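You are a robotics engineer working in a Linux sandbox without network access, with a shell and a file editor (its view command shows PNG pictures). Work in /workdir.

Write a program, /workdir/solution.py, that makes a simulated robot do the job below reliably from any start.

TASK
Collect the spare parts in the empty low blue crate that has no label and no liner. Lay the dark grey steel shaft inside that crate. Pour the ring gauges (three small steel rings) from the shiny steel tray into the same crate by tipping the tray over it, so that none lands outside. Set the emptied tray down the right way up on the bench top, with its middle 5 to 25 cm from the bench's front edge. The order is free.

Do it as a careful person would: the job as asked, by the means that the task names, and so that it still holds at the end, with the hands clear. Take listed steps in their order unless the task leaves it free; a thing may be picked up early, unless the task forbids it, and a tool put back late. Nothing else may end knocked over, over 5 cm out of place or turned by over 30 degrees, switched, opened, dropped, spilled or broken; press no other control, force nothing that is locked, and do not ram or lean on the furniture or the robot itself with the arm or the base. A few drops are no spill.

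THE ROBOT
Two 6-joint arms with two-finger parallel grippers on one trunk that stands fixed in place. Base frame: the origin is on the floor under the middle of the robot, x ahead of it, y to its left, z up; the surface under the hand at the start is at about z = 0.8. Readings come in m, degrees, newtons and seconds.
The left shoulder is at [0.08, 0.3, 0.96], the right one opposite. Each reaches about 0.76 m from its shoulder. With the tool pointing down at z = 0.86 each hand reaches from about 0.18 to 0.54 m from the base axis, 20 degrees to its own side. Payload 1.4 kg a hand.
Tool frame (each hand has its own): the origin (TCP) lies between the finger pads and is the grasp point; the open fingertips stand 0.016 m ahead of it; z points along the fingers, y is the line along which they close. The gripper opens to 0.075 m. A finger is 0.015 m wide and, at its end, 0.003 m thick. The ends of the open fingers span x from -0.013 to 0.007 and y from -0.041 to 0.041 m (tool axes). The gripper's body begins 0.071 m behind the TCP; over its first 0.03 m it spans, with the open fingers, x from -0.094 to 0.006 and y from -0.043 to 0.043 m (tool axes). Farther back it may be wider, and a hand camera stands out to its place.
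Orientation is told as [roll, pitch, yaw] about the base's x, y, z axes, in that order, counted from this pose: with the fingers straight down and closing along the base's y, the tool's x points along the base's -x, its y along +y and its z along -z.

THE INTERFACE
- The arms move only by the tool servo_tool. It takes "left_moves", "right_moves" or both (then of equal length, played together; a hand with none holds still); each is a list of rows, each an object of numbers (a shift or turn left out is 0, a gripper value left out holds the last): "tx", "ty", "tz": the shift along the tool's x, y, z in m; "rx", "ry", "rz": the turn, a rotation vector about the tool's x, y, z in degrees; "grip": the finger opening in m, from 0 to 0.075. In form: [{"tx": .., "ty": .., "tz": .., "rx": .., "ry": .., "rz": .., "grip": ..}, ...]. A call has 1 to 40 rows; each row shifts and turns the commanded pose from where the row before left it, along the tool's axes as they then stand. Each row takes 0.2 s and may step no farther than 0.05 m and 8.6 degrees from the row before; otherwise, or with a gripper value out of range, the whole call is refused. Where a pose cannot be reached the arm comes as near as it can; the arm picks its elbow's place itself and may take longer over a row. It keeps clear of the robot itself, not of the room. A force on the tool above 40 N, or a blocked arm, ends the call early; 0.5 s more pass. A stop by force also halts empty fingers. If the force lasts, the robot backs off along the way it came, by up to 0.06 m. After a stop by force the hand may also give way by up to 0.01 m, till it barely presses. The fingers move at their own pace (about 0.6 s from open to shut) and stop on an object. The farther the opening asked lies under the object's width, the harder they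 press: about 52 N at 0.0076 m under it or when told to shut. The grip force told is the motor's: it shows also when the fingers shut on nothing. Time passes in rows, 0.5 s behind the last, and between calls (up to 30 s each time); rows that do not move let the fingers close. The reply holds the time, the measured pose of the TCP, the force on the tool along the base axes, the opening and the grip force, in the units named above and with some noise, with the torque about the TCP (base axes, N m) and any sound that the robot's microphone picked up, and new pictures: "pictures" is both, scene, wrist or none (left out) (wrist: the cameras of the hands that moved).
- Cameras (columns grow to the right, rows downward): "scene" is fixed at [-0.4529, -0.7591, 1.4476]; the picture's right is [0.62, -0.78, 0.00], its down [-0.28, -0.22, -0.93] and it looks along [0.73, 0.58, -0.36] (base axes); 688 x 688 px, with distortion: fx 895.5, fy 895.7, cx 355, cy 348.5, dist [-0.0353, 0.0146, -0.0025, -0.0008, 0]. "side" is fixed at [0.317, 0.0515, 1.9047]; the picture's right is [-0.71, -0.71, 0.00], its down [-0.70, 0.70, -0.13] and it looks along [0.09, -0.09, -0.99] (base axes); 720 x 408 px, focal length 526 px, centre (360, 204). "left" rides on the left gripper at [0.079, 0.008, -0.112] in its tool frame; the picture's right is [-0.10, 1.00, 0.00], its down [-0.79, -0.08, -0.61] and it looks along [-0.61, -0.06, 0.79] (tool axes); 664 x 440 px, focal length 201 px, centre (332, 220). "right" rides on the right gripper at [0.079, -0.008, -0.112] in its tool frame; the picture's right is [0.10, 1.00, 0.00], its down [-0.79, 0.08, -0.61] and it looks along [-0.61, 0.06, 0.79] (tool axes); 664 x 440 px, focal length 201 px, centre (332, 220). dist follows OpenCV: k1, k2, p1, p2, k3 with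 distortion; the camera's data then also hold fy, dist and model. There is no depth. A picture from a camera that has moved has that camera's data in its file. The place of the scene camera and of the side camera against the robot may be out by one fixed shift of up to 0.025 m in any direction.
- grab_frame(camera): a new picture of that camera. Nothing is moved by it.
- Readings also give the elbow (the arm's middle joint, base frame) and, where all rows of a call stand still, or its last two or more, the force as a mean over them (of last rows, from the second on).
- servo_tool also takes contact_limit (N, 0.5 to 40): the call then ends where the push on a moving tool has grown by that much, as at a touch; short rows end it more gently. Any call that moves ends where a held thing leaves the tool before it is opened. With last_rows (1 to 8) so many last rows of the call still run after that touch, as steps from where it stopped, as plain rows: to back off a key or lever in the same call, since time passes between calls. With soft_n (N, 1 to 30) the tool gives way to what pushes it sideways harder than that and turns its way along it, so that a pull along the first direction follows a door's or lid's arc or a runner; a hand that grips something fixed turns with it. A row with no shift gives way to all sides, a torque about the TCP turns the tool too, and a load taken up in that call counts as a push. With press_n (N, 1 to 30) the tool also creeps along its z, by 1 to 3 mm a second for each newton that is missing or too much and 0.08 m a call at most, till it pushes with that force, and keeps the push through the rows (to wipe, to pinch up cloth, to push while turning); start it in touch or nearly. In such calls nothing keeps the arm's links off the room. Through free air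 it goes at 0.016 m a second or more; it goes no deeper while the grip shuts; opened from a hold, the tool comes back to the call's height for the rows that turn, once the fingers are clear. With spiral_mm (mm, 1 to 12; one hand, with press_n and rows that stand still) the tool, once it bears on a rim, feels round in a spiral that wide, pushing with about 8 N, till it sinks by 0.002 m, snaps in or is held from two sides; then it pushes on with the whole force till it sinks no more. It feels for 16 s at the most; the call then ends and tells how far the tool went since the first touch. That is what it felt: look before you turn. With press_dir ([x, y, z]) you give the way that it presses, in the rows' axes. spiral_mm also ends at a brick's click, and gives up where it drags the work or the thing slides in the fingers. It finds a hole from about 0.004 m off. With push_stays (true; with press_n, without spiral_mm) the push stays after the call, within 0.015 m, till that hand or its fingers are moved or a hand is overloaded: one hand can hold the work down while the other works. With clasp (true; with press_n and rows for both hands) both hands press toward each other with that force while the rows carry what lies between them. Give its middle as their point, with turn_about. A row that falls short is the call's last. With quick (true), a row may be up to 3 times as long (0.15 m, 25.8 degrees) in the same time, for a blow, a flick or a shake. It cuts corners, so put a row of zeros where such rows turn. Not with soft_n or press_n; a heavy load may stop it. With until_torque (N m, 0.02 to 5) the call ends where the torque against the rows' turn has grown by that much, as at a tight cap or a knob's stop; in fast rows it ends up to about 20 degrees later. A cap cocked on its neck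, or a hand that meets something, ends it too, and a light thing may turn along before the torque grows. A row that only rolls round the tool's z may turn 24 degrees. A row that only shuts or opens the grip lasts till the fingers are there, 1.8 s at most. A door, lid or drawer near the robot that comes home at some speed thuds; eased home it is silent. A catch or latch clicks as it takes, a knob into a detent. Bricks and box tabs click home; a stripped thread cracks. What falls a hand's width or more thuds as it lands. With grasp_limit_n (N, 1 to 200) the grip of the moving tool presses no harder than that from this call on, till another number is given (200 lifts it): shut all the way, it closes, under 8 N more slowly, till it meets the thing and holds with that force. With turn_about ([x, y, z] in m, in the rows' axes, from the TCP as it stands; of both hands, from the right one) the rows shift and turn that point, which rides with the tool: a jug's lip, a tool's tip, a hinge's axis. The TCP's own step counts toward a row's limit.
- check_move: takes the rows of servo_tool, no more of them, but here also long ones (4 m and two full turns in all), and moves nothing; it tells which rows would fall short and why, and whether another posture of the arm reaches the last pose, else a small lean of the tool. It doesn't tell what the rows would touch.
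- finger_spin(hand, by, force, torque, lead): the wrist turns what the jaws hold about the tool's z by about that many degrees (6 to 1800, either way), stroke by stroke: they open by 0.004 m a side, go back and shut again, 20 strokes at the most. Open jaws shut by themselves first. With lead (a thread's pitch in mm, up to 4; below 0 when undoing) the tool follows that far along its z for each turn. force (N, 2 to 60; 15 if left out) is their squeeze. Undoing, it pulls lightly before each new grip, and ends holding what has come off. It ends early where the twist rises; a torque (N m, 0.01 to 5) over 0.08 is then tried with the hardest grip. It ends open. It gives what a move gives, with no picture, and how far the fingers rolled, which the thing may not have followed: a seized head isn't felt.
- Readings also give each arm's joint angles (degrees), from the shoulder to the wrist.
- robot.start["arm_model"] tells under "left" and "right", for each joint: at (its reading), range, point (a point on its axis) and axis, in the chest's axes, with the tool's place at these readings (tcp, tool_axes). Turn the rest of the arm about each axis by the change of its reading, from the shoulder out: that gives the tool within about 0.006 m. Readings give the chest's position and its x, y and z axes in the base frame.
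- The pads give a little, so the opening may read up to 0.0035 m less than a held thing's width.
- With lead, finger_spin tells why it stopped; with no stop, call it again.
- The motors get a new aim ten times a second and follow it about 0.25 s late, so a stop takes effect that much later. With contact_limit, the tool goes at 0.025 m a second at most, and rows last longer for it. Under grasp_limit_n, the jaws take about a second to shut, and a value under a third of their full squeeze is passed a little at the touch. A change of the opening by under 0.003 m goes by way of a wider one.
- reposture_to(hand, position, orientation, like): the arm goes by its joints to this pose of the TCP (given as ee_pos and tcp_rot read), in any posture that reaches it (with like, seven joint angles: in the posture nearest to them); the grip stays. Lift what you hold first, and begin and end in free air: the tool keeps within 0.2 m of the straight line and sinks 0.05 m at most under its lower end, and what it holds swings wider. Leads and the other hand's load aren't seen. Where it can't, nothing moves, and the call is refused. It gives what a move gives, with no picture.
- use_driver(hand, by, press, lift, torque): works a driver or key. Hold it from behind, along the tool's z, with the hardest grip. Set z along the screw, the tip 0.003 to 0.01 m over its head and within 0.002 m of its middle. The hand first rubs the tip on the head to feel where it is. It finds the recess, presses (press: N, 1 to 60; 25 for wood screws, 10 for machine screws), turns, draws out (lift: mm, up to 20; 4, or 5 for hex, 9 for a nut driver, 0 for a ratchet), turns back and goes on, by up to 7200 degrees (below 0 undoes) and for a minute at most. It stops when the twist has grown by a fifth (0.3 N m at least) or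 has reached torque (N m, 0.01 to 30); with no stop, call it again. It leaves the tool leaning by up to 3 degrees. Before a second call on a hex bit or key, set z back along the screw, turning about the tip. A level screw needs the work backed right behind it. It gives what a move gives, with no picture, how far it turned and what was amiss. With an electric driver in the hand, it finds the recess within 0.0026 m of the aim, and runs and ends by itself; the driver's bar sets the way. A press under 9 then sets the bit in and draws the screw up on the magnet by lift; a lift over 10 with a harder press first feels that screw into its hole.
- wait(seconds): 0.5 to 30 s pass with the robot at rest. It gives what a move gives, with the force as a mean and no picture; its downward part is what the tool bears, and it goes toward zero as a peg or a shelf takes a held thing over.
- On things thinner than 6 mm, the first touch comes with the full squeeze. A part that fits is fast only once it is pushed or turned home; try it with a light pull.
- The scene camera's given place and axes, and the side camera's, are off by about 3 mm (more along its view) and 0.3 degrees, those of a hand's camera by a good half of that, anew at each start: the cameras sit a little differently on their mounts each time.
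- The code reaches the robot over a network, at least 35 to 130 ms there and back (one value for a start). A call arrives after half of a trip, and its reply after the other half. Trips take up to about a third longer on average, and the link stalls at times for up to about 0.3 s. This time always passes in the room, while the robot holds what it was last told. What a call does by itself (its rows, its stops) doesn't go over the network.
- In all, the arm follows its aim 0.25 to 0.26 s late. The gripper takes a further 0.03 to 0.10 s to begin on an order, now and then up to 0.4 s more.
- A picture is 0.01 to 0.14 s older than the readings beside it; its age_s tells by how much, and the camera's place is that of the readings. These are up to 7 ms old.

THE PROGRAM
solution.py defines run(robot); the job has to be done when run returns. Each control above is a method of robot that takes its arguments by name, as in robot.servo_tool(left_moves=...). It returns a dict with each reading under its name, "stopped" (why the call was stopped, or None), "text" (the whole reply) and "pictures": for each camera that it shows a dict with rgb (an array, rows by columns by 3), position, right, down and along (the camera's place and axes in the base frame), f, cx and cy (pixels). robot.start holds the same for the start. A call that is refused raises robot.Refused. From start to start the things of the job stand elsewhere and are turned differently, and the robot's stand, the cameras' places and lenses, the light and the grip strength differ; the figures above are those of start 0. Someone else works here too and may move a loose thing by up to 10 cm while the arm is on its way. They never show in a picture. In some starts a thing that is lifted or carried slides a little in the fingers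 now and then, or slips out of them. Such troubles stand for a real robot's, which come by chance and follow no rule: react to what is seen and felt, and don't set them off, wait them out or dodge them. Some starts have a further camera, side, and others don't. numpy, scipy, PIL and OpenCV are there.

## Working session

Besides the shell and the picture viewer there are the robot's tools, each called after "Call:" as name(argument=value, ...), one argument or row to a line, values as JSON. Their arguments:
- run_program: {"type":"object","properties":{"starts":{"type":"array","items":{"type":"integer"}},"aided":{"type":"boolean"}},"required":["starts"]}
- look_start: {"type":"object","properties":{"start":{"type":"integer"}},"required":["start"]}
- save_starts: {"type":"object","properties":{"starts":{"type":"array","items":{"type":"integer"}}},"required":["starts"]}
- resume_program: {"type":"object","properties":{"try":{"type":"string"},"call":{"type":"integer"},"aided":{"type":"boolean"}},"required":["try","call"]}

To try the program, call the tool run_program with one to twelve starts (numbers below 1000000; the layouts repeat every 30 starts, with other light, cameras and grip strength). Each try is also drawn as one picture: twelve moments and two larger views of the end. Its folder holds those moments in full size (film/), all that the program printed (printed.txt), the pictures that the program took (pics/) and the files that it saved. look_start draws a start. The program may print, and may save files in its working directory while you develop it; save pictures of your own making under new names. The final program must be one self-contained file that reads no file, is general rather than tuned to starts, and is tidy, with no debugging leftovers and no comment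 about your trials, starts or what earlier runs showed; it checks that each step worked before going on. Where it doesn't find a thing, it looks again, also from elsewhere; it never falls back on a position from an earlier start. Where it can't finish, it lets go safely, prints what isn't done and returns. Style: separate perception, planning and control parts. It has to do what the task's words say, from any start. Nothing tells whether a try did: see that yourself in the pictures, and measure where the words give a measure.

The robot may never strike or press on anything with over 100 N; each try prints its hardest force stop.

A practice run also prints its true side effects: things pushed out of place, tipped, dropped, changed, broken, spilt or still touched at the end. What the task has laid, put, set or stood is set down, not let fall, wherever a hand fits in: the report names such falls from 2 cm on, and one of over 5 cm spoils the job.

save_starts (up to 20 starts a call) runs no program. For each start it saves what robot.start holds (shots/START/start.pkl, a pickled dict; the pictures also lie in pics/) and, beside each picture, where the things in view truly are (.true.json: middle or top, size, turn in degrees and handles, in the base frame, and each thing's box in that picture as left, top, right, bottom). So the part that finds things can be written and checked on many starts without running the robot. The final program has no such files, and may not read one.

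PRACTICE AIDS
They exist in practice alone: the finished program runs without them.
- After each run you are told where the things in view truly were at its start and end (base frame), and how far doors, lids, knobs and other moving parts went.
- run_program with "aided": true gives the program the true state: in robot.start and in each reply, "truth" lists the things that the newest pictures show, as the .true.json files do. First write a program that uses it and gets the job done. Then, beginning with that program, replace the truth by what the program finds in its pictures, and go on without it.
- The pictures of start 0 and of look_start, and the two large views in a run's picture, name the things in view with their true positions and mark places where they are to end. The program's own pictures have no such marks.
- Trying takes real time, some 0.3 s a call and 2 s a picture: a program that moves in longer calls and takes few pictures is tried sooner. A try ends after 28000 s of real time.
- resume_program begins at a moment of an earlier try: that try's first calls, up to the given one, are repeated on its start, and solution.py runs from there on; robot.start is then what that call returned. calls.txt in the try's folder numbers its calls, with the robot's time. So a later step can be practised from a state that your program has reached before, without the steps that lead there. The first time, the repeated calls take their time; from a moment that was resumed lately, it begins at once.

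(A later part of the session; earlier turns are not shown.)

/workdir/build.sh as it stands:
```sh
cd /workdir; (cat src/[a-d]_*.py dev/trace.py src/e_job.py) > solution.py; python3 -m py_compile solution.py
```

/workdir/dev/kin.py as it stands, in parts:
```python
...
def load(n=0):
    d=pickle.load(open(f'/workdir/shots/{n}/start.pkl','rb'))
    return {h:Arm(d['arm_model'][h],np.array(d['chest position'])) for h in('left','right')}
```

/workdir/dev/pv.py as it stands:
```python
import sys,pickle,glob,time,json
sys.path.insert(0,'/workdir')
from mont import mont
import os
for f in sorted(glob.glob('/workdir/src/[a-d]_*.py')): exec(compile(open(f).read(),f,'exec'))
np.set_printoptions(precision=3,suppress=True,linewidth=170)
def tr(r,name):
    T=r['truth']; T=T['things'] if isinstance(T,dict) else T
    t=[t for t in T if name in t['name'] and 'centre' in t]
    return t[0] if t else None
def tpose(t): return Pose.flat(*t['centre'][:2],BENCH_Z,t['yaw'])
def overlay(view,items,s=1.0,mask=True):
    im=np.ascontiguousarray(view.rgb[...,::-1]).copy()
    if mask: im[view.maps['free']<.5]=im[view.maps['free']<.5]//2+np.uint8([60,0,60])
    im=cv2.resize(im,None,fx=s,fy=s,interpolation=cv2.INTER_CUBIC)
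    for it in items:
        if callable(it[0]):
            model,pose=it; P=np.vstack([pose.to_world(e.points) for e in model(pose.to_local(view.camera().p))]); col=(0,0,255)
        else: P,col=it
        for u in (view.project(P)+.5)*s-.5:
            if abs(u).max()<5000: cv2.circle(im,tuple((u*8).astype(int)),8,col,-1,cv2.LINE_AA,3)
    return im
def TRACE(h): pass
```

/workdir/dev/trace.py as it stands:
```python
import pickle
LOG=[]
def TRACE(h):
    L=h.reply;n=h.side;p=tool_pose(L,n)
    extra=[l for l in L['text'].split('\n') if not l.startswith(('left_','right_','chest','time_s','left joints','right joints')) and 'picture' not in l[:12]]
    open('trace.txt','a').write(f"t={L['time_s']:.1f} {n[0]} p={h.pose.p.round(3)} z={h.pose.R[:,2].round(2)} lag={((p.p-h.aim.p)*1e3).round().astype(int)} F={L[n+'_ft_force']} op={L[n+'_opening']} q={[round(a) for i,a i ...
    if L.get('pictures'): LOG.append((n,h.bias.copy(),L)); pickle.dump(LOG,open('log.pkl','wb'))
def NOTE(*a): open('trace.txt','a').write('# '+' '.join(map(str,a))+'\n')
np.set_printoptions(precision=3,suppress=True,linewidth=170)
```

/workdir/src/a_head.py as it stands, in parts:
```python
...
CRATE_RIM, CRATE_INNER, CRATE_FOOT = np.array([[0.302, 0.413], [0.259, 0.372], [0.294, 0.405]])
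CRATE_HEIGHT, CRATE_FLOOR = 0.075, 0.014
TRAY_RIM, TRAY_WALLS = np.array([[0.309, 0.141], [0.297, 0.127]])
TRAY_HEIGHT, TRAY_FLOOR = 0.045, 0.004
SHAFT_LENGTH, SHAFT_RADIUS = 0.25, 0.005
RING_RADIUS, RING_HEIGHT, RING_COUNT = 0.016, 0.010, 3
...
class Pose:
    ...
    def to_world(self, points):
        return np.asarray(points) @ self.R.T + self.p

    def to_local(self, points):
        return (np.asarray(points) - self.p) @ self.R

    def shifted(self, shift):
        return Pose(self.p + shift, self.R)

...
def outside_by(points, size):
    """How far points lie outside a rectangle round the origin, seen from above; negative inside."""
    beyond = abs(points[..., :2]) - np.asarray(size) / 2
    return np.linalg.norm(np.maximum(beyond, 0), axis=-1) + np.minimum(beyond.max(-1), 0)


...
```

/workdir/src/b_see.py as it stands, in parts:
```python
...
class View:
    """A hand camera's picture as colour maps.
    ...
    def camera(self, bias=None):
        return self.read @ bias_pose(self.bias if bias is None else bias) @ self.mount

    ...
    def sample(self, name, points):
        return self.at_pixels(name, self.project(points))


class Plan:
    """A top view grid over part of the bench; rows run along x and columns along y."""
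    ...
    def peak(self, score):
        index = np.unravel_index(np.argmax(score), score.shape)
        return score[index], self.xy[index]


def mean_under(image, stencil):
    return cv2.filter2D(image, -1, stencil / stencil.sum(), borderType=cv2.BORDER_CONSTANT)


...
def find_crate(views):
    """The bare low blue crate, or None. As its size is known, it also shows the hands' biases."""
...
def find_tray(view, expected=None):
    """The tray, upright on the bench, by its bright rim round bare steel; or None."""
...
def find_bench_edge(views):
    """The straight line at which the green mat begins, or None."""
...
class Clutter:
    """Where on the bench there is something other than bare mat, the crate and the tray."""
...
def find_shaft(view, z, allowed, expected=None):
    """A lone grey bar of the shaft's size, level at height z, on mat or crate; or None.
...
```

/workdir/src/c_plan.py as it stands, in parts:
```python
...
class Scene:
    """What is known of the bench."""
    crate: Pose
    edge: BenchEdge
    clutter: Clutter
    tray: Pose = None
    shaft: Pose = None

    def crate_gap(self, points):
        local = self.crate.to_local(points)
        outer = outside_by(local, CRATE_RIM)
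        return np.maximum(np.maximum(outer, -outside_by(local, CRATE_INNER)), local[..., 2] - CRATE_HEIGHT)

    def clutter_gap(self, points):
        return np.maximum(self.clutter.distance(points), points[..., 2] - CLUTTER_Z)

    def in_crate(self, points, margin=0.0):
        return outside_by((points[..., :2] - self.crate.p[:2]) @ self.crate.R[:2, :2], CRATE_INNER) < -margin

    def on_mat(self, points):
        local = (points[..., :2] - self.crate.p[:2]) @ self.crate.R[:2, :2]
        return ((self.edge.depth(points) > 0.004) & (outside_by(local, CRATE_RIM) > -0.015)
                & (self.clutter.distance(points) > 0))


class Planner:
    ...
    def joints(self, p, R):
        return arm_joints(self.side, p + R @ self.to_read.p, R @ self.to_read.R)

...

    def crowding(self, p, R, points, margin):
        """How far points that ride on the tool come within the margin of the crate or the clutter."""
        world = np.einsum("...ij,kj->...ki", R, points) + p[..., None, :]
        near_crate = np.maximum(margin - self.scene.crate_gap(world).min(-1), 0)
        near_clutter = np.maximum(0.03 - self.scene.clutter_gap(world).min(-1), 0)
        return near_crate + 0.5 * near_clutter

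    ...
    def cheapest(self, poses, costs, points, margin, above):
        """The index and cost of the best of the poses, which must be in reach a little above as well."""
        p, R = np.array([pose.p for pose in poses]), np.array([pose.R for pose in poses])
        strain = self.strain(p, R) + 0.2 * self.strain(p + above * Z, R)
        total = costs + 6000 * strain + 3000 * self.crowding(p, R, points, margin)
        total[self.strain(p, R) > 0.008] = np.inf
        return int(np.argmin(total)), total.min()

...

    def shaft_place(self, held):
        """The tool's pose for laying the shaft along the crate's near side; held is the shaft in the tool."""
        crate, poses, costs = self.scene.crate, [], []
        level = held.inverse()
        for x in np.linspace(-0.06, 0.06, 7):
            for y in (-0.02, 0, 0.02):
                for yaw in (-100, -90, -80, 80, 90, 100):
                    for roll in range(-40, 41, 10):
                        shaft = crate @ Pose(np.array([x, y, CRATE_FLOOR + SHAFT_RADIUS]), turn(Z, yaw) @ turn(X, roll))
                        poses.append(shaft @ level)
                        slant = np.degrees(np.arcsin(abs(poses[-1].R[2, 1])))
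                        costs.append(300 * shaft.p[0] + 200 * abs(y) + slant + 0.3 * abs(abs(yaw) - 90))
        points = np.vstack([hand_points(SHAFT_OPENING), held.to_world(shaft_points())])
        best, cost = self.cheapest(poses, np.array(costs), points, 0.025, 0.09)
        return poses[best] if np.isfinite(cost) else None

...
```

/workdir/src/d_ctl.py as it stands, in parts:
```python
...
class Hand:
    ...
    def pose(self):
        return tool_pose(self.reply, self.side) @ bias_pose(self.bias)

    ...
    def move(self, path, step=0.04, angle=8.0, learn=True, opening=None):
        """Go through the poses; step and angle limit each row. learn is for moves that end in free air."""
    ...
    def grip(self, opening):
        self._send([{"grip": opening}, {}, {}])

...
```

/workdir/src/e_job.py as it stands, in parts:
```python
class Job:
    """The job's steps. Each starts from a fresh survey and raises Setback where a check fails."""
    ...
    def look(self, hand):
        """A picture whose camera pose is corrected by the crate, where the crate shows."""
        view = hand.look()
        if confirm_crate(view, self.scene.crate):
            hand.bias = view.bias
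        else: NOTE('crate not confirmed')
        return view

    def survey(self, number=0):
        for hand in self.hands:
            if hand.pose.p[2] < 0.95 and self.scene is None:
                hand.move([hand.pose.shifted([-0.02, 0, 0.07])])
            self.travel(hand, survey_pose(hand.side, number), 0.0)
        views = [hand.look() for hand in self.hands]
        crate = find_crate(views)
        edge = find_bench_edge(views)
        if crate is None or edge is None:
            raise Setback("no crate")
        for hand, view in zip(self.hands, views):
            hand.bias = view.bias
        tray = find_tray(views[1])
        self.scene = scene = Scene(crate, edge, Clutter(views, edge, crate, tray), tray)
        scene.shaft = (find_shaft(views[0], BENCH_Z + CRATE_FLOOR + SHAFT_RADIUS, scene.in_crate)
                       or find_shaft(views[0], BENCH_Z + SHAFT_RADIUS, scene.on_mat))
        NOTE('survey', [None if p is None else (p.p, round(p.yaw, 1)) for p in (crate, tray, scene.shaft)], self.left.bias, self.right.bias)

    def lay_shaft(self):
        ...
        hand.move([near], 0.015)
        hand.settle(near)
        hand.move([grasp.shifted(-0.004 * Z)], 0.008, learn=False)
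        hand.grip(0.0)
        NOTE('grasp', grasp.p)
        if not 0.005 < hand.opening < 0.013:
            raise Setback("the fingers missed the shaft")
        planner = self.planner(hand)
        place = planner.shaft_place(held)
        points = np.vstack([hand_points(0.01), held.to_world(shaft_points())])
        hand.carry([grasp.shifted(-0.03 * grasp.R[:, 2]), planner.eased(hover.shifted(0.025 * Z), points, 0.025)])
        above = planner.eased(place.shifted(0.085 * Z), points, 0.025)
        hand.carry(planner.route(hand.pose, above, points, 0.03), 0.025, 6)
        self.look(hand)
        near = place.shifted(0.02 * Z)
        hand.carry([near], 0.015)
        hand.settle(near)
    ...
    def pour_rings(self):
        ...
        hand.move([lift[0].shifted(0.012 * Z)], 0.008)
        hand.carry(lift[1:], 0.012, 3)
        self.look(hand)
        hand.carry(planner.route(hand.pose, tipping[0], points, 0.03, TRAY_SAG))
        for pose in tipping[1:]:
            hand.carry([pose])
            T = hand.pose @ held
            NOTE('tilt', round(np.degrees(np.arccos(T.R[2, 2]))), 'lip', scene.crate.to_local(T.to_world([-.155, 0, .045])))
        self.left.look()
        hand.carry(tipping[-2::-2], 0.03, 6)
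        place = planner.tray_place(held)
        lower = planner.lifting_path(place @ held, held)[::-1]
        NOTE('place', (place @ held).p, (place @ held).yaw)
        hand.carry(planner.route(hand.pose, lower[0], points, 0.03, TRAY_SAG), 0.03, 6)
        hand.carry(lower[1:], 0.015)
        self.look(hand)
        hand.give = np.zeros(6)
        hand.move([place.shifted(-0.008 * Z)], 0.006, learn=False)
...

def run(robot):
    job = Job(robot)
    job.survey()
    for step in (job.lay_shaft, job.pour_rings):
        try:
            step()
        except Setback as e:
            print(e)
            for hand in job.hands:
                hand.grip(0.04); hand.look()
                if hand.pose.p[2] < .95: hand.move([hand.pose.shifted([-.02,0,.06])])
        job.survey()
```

View /workdir/v/a.png

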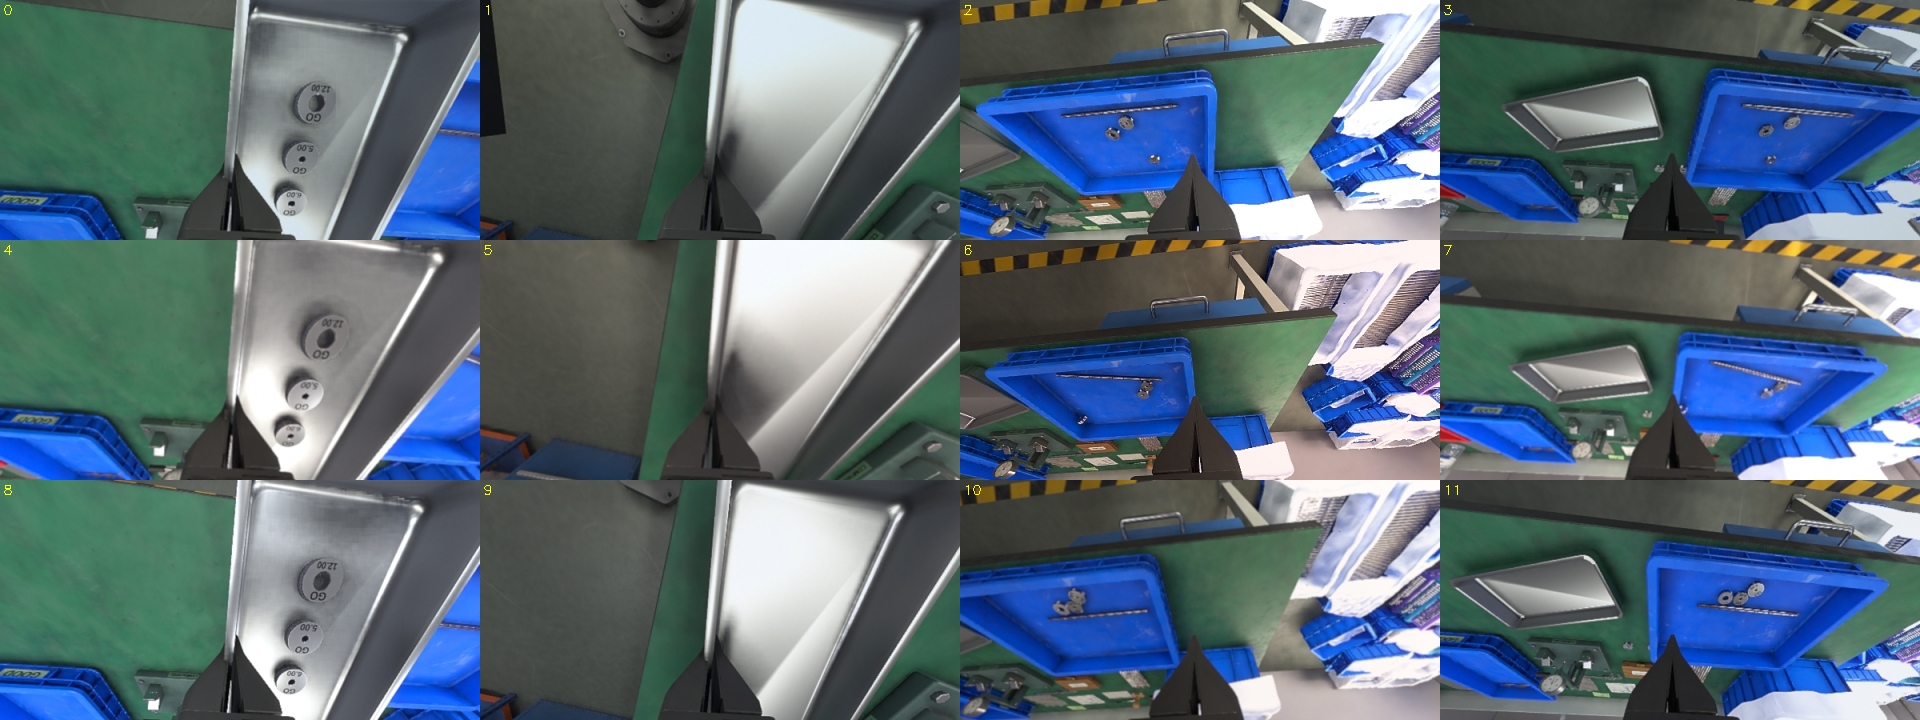

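```bash
cd /workdir/src; python3 - <<'EOF'
s=open('b_see.py').read()
s+='''def count_peaks(plan, score, least):
    """The places of ring-sized peaks in a score map."""
    places, score = [], score.copy()
    while (peak := plan.peak(score))[0] > least:
        places.append(peak[1])
        score[np.linalg.norm(plan.xy - peak[1], axis=-1) < 1.6 * RING_RADIUS] = 0
    return places


def ring_stencil(plan):
    ticks = np.arange(-8, 9) * plan.step
    return (np.hypot(*np.meshgrid(ticks, ticks)) < RING_RADIUS - 0.002).astype(np.float32)


def rings_in_crate(views, crate, shaft):
    """The places of the grey discs on the crate's floor, in the crate's frame."""
    plan = Plan(-CRATE_INNER / 2, CRATE_INNER / 2, 0.002)
    points = crate.to_world(np.dstack([plan.xy, np.full(plan.xy.shape[:2], CRATE_FLOOR + 0.008)]))
    scores = []
    for view in views:
        grey = view.sample("grey", points) * view.sample("free", points)
        if shaft is not None:
            grey[outside_by(shaft.to_local(points), (SHAFT_LENGTH + 0.02, 0.018)) < 0] = 0
        scores.append(mean_under(grey, ring_stencil(plan)))
    score = np.max(scores, 0)
    NOTE('crate rings', [(p.round(3).tolist(), round(float(score[tuple(np.round((p - plan.xy[0, 0]) / plan.step).astype(int))]), 2)) for p in count_peaks(plan, score, 0.08)][:6])
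    return count_peaks(plan, score, 0.25)


def rings_in_tray(view, tray):
    """The places of rings on the tray's smooth floor, told by their dark bores, marks and sides."""
    plan = Plan(-TRAY_WALLS / 2, TRAY_WALLS / 2, 0.002)
    points = tray.to_world(np.dstack([plan.xy, np.full(plan.xy.shape[:2], TRAY_FLOOR + 0.006)]))
    shade = view.sample("shade", points)
    dark = cv2.morphologyEx(shade, cv2.MORPH_BLACKHAT, np.ones((9, 9), np.uint8))
    eye, local = tray.to_local(view.camera().p), tray.to_local(points)
    at_rim = local + (eye - local) * (TRAY_HEIGHT - local[..., 2:]) / (eye[2] - local[..., 2:])
    clear = (outside_by(local, TRAY_WALLS) < -0.008) & (outside_by(at_rim, TRAY_WALLS) < -0.005)
    score = mean_under(dark * clear * view.sample("free", points), ring_stencil(plan))
    NOTE('tray rings', [(p.round(3).tolist(), round(float(score[tuple(np.round((p - plan.xy[0, 0]) / plan.step).astype(int))]), 2)) for p in count_peaks(plan, score, 0.02)][:5])
    return count_peaks(plan, score, 0.08)


'''
open('b_see.py','w').write(s)
s=open('c_plan.py').read()
s=s.replace('''    def crate_gap(self, points):
        local = self.crate.to_local(points)
        outer = outside_by(local, CRATE_RIM)
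        return np.maximum(np.maximum(outer, -outside_by(local, CRATE_INNER)), local[..., 2] - CRATE_HEIGHT)
''','''    def crate_gap(self, points, hollow):
        local = self.crate.to_local(points)
        gap = np.maximum(outside_by(local, CRATE_RIM), local[..., 2] - CRATE_HEIGHT)
        return np.maximum(gap, -outside_by(local, CRATE_INNER)) if hollow else gap
''')
s=s.replace("def crowding(self, p, R, points, margin):","def crowding(self, p, R, points, margin, hollow=False):").replace("crate_gap(world)","crate_gap(world, hollow)")
s=s.replace("3000 * self.crowding(p, R, points, margin)","3000 * self.crowding(p, R, points, margin, hollow=True)")
s=s.replace("def shaft_place(self, held):","def shaft_place(self, held, start):")
s=s.replace('''        best, cost = self.cheapest(poses, np.array(costs), points, 0.025, 0.09)''','''        rolls = [self.joints(pose.p, pose.R)[0][5] for pose in (start, *poses)]
        costs = np.array(costs) + 0.1 * abs(np.array(rolls[1:]) - rolls[0])
        best, cost = self.cheapest(poses, costs, points, 0.025, 0.09)''')
s=s.replace("    shaft: Pose = None\n","    shaft: Pose = None\n    rings_poured: int = 0\n    rings_left: int = 0\n")
open('c_plan.py','w').write(s)
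s=open('e_job.py').read()
s=s.replace("planner.shaft_place(held)","planner.shaft_place(held, grasp)")
s=s.replace("        NOTE('survey'","""        laid = scene.shaft is not None and scene.in_crate(scene.shaft.p)
        scene.rings_poured = len(rings_in_crate(views, crate, scene.shaft if laid else None))
        scene.rings_left = len(rings_in_tray(views[1], tray)) if tray is not None else 0
        NOTE('survey'""")
s=s.replace("        self.left.look()\n","        self.left.look(); hand.look()\n")
s=s[:s.index('def run')]+'''def run(robot):
    job = Job(robot)
    for _ in range(6):
        job.survey()
        scene = job.scene
        try:
            if scene.shaft is not None and not scene.in_crate(scene.shaft.p):
                job.lay_shaft()
            elif scene.tray is not None and scene.rings_left:
                job.pour_rings()
            else:
                break
        except Setback as e:
            print(round(job.left.reply['time_s']), round(job.right.reply['time_s']), e); NOTE('SETBACK', e)
            for hand in job.hands:
                hand.grip(0.04); hand.look()
                if hand.pose.p[2] < .95: hand.move([hand.pose.shifted([-.02,0,.06])])
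    print(scene.shaft is not None, scene.tray is not None, scene.rings_poured, scene.rings_left)
'''
open('e_job.py','w').write(s)
EOF
cd ../dev; echo 'def NOTE(*a): print("   #",*a)' >> pv.py; cat > s7.py <<'EOF'
from pv import *
for f in sorted(glob.glob('/workdir/runs/00[78]*/log.pkl')):
    log=pickle.load(open(f,'rb'))
    V=[View(r,n,np.zeros(6)) for n,b,r in (log[-2:] if '008' in f else log[:2])]
    c=find_crate(V);t=find_tray(V[1]);e=find_bench_edge(V); sc=Scene(c,e,Clutter(V,e,c,t)); s=find_shaft(V[0],.819,sc.in_crate)
    print(f[-20:-8],s is not None); rings_in_crate(V,c,s); rings_in_tray(V[1],t)
EOF
python3 s7.py; sh ../build.sh
```

```text
/007_start60 False
   # crate rings [([-0.113, 0.03], 0.27), ([0.041, 0.136], 0.27), ([-0.118, 0.146], 0.21), ([-0.075, 0.164], 0.19), ([0.041, 0.11], 0.13), ([-0.126, -0.04], 0.09)]
   # tray rings [([-0.098, 0.003], 0.31), ([-0.054, -0.001], 0.18), ([-0.008, -0.001], 0.16), ([0.118, -0.049], 0.15), ([0.092, -0.049], 0.08)]
/007_start62 False
   # crate rings [([-0.103, 0.132], 0.38), ([0.041, 0.134], 0.34), ([-0.101, 0.018], 0.3), ([0.031, 0.11], 0.18), ([-0.071, 0.158], 0.18), ([-0.043, 0.112], 0.17)]
   # tray rings [([-0.098, 0.005], 0.24), ([-0.062, 0.003], 0.22), ([-0.016, -0.001], 0.16), ([0.11, -0.049], 0.12), ([0.084, -0.047], 0.07)]
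/007_start66 False
   # crate rings [([0.041, 0.12], 0.52), ([-0.115, 0.142], 0.49), ([-0.111, -0.024], 0.4), ([-0.071, 0.026], 0.37), ([-0.113, 0.028], 0.37), ([-0.109, 0.002], 0.35)]
   # tray rings [([-0.098, 0.001], 0.33), ([-0.054, -0.001], 0.19), ([-0.008, -0.001], 0.18), ([0.112, -0.049], 0.12), ([0.086, -0.049], 0.07)]
/007_start69 False
   # crate rings [([0.041, 0.122], 0.3), ([-0.103, -0.168], 0.2), ([-0.103, 0.144], 0.19), ([-0.122, 0.122], 0.17), ([-0.124, 0.008], 0.16), ([-0.107, -0.024], 0.14)]
   # tray rings [([-0.098, 0.007], 0.43), ([-0.054, 0.007], 0.33), ([-0.008, 0.005], 0.25), ([0.114, -0.047], 0.19), ([-0.122, -0.039], 0.11)]
/007_start71 False
   # crate rings [([-0.105, 0.132], 0.57), ([0.039, 0.12], 0.52), ([-0.101, 0.106], 0.39), ([-0.101, 0.036], 0.38), ([-0.107, 0.158], 0.38), ([-0.101, 0.062], 0.37)]
   # tray rings [([-0.096, 0.005], 0.25), ([-0.016, -0.001], 0.19), ([-0.058, -0.001], 0.12), ([0.114, -0.047], 0.1), ([0.01, 0.005], 0.06)]
/007_start74 False
   # crate rings [([-0.115, 0.126], 0.23), ([0.041, 0.122], 0.21), ([-0.115, 0.006], 0.2), ([0.123, 0.144], 0.15), ([-0.126, -0.046], 0.1), ([0.043, 0.148], 0.09)]
   # tray rings [([-0.096, 0.007], 0.43), ([-0.054, 0.007], 0.21), ([-0.014, 0.001], 0.19), ([0.112, -0.047], 0.14), ([0.012, -0.001], 0.09)]
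/007_start77 False
   # crate rings [([-0.118, 0.124], 0.4), ([0.041, 0.122], 0.3), ([-0.122, -0.044], 0.22), ([-0.122, 0.014], 0.2), ([-0.122, -0.018], 0.19), ([-0.122, -0.07], 0.17)]
   # tray rings [([-0.096, 0.005], 0.52), ([-0.052, 0.005], 0.3), ([-0.006, 0.001], 0.25), ([-0.076, -0.011], 0.12), ([-0.118, -0.043], 0.09)]
/007_start78 False
   # crate rings [([0.041, 0.12], 0.41), ([-0.105, -0.03], 0.26), ([-0.103, -0.096], 0.24), ([-0.073, 0.158], 0.23), ([-0.103, -0.142], 0.22), ([-0.103, -0.056], 0.22)]
   # tray rings [([-0.054, -0.001], 0.16), ([-0.096, 0.001], 0.15), ([-0.006, -0.003], 0.13), ([-0.03, 0.009], 0.06), ([-0.124, -0.043], 0.05)]
/008_start60 True
   # crate rings [([-0.057, 0.01], 1.0), ([0.067, 0.04], 0.99), ([-0.031, -0.034], 0.99), ([-0.041, -0.01], 0.27), ([-0.113, 0.04], 0.26), ([0.051, 0.02], 0.25)]
   # tray rings [([0.126, 0.033], 0.12), ([0.126, 0.007], 0.11), ([0.128, -0.031], 0.1), ([0.116, 0.057], 0.03), ([0.02, 0.047], 0.02)]
/008_start62 True
   # crate rings [([-0.025, 0.076], 1.0), ([0.003, 0.058], 1.0), ([0.093, -0.174], 0.74), ([-0.021, 0.048], 0.48), ([-0.103, 0.12], 0.37), ([0.041, 0.132], 0.33)]
   # tray rings [([0.118, 0.025], 0.1), ([0.118, -0.019], 0.09), ([0.128, 0.049], 0.05), ([0.028, 0.045], 0.04), ([0.132, 0.003], 0.04)]
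/008_start74 True
   # crate rings [([-0.081, 0.012], 1.0), ([-0.055, -0.044], 1.0), ([-0.055, -0.012], 1.0), ([-0.055, 0.014], 0.44), ([-0.035, -0.028], 0.43), ([-0.107, 0.014], 0.35)]
   # tray rings [([0.126, -0.031], 0.12), ([0.126, -0.001], 0.12), ([0.124, 0.035], 0.1), ([-0.11, -0.039], 0.03), ([0.144, 0.051], 0.02)]
```

```bash
cd /workdir; ls; wc -l src/* dev/*; cat build.sh; cat src/a_head.py
```

```text
__pycache__
build.sh
dev
mont.py
pics
runs
shots
solution.py
src
start0
tools_list.py
v
  117 src/a_head.py
  451 src/b_see.py
  267 src/c_plan.py
   81 src/d_ctl.py
  154 src/e_job.py
   34 dev/aik.py
   30 dev/e1.py
   24 dev/e2.py
   34 dev/e3.py
   15 dev/e4.py
    5 dev/e5.py
   47 dev/exlib.py
   38 dev/kin.py
   24 dev/pv.py
   22 dev/s1.py
   64 dev/s2.py
   19 dev/s3.py
   15 dev/s4.py
   15 dev/s5.py
    8 dev/s6.py
    6 dev/s7.py
   13 dev/t2.py
   10 dev/t3.py
   15 dev/t4.py
   31 dev/t5.py
   46 dev/t_pour.py
   33 dev/t_pour2.py
    9 dev/trace.py
   29 dev/vis.py
 1656 total
cd /workdir; (cat src/[a-d]_*.py dev/trace.py src/e_job.py) > solution.py; python3 -m py_compile solution.py
"""Lay the dark shaft in the empty blue crate, pour the ring gauges after it and set the tray down.

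The file has four parts: geometry and known sizes, perception (the hand cameras), planning (arm
kinematics, grasps and paths) and control (the hands, and the job's steps with their checks).
Lengths are in metres and angles in degrees; poses are in the robot's base frame.
"""
from dataclasses import dataclass, replace

import cv2
import numpy as np
from scipy.spatial.transform import Rotation

# ======================================================================================
# Geometry and known sizes
# ======================================================================================

X, Y, Z = np.eye(3)
DOWN = np.diag([-1.0, 1.0, -1.0])      # the tool's axes with the fingers straight down
SIDES = {"left": 1, "right": -1}

BENCH_Z = 0.8
CLUTTER_Z = BENCH_Z + 0.22              # other things on the bench are taken to be this tall
CRATE_RIM, CRATE_INNER, CRATE_FOOT = np.array([[0.302, 0.413], [0.259, 0.372], [0.294, 0.405]])
CRATE_HEIGHT, CRATE_FLOOR = 0.075, 0.014
TRAY_RIM, TRAY_WALLS = np.array([[0.309, 0.141], [0.297, 0.127]])
TRAY_HEIGHT, TRAY_FLOOR = 0.045, 0.004
SHAFT_LENGTH, SHAFT_RADIUS = 0.25, 0.005
RING_RADIUS, RING_HEIGHT, RING_COUNT = 0.016, 0.010, 3
FINGER_TIP = 0.016                     # how far the fingertips stand ahead of the TCP


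def turn(axis, degrees=None):
    """Rotation matrix about a unit axis, or from a rotation vector in degrees."""
    vector = np.asarray(axis, float) * (1.0 if degrees is None else degrees)
    return Rotation.from_rotvec(vector, degrees=True).as_matrix()


def turn_vector(matrix):
    return Rotation.from_matrix(matrix).as_rotvec(degrees=True)


def wrap(degrees, period=360.0):
    return (degrees + period / 2) % period - period / 2


def heading(degrees):
    return np.array([np.cos(np.radians(degrees)), np.sin(np.radians(degrees)), 0.0])


@dataclass(frozen=True)
class Pose:
    """A place p and the axes R (as columns) of a tool, a camera or a thing."""
    p: np.ndarray
    R: np.ndarray

    @staticmethod
    def flat(x, y, z, yaw):
        return Pose(np.array([x, y, z], float), turn(Z, yaw))

    def __matmul__(self, other):
        return Pose(self.p + self.R @ other.p, self.R @ other.R)

    def inverse(self):
        return Pose(-self.R.T @ self.p, self.R.T)

    def to_world(self, points):
        return np.asarray(points) @ self.R.T + self.p

    def to_local(self, points):
        return (np.asarray(points) - self.p) @ self.R

    def shifted(self, shift):
        return Pose(self.p + shift, self.R)

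    def blend(self, other, share):
        return Pose(self.p + share * (other.p - self.p),
                    turn(share * turn_vector(other.R @ self.R.T)) @ self.R)

    @property
    def yaw(self):
        return np.degrees(np.arctan2(self.R[1, 0], self.R[0, 0]))


def tool_pose(reply, side):
    """The pose of a hand's TCP as the motors read it."""
    angles = Rotation.from_euler("xyz", reply[side + "_tcp_rot"], degrees=True)
    return Pose(np.array(reply[side + "_ee_pos"], float), angles.as_matrix() @ DOWN)


def bias_pose(bias):
    """Where a hand truly is in its read frame, from a rotation vector and a shift."""
    return Pose(bias[3:], turn(bias[:3]))


def box_corners(xs, ys, zs):
    return np.array([[x, y, z] for x in xs for y in ys for z in zs], float)


def outside_by(points, size):
    """How far points lie outside a rectangle round the origin, seen from above; negative inside."""
    beyond = abs(points[..., :2]) - np.asarray(size) / 2
    return np.linalg.norm(np.maximum(beyond, 0), axis=-1) + np.minimum(beyond.max(-1), 0)


def outline(size, corner, step=0.01):
    """Points along the straight parts of a rounded rectangle, and their outward normals."""
    points, normals = [], []
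    for axis in (0, 1):
        half = size[1 - axis] / 2 - corner
        for sign in (1, -1):
            normal = sign * np.eye(3)[axis]
            for along in np.linspace(-half, half, int(2 * half / step) + 1):
                points.append(normal * size[axis] / 2 + along * np.eye(3)[1 - axis])
                normals.append(normal)
    return np.array(points), np.array(normals)
```

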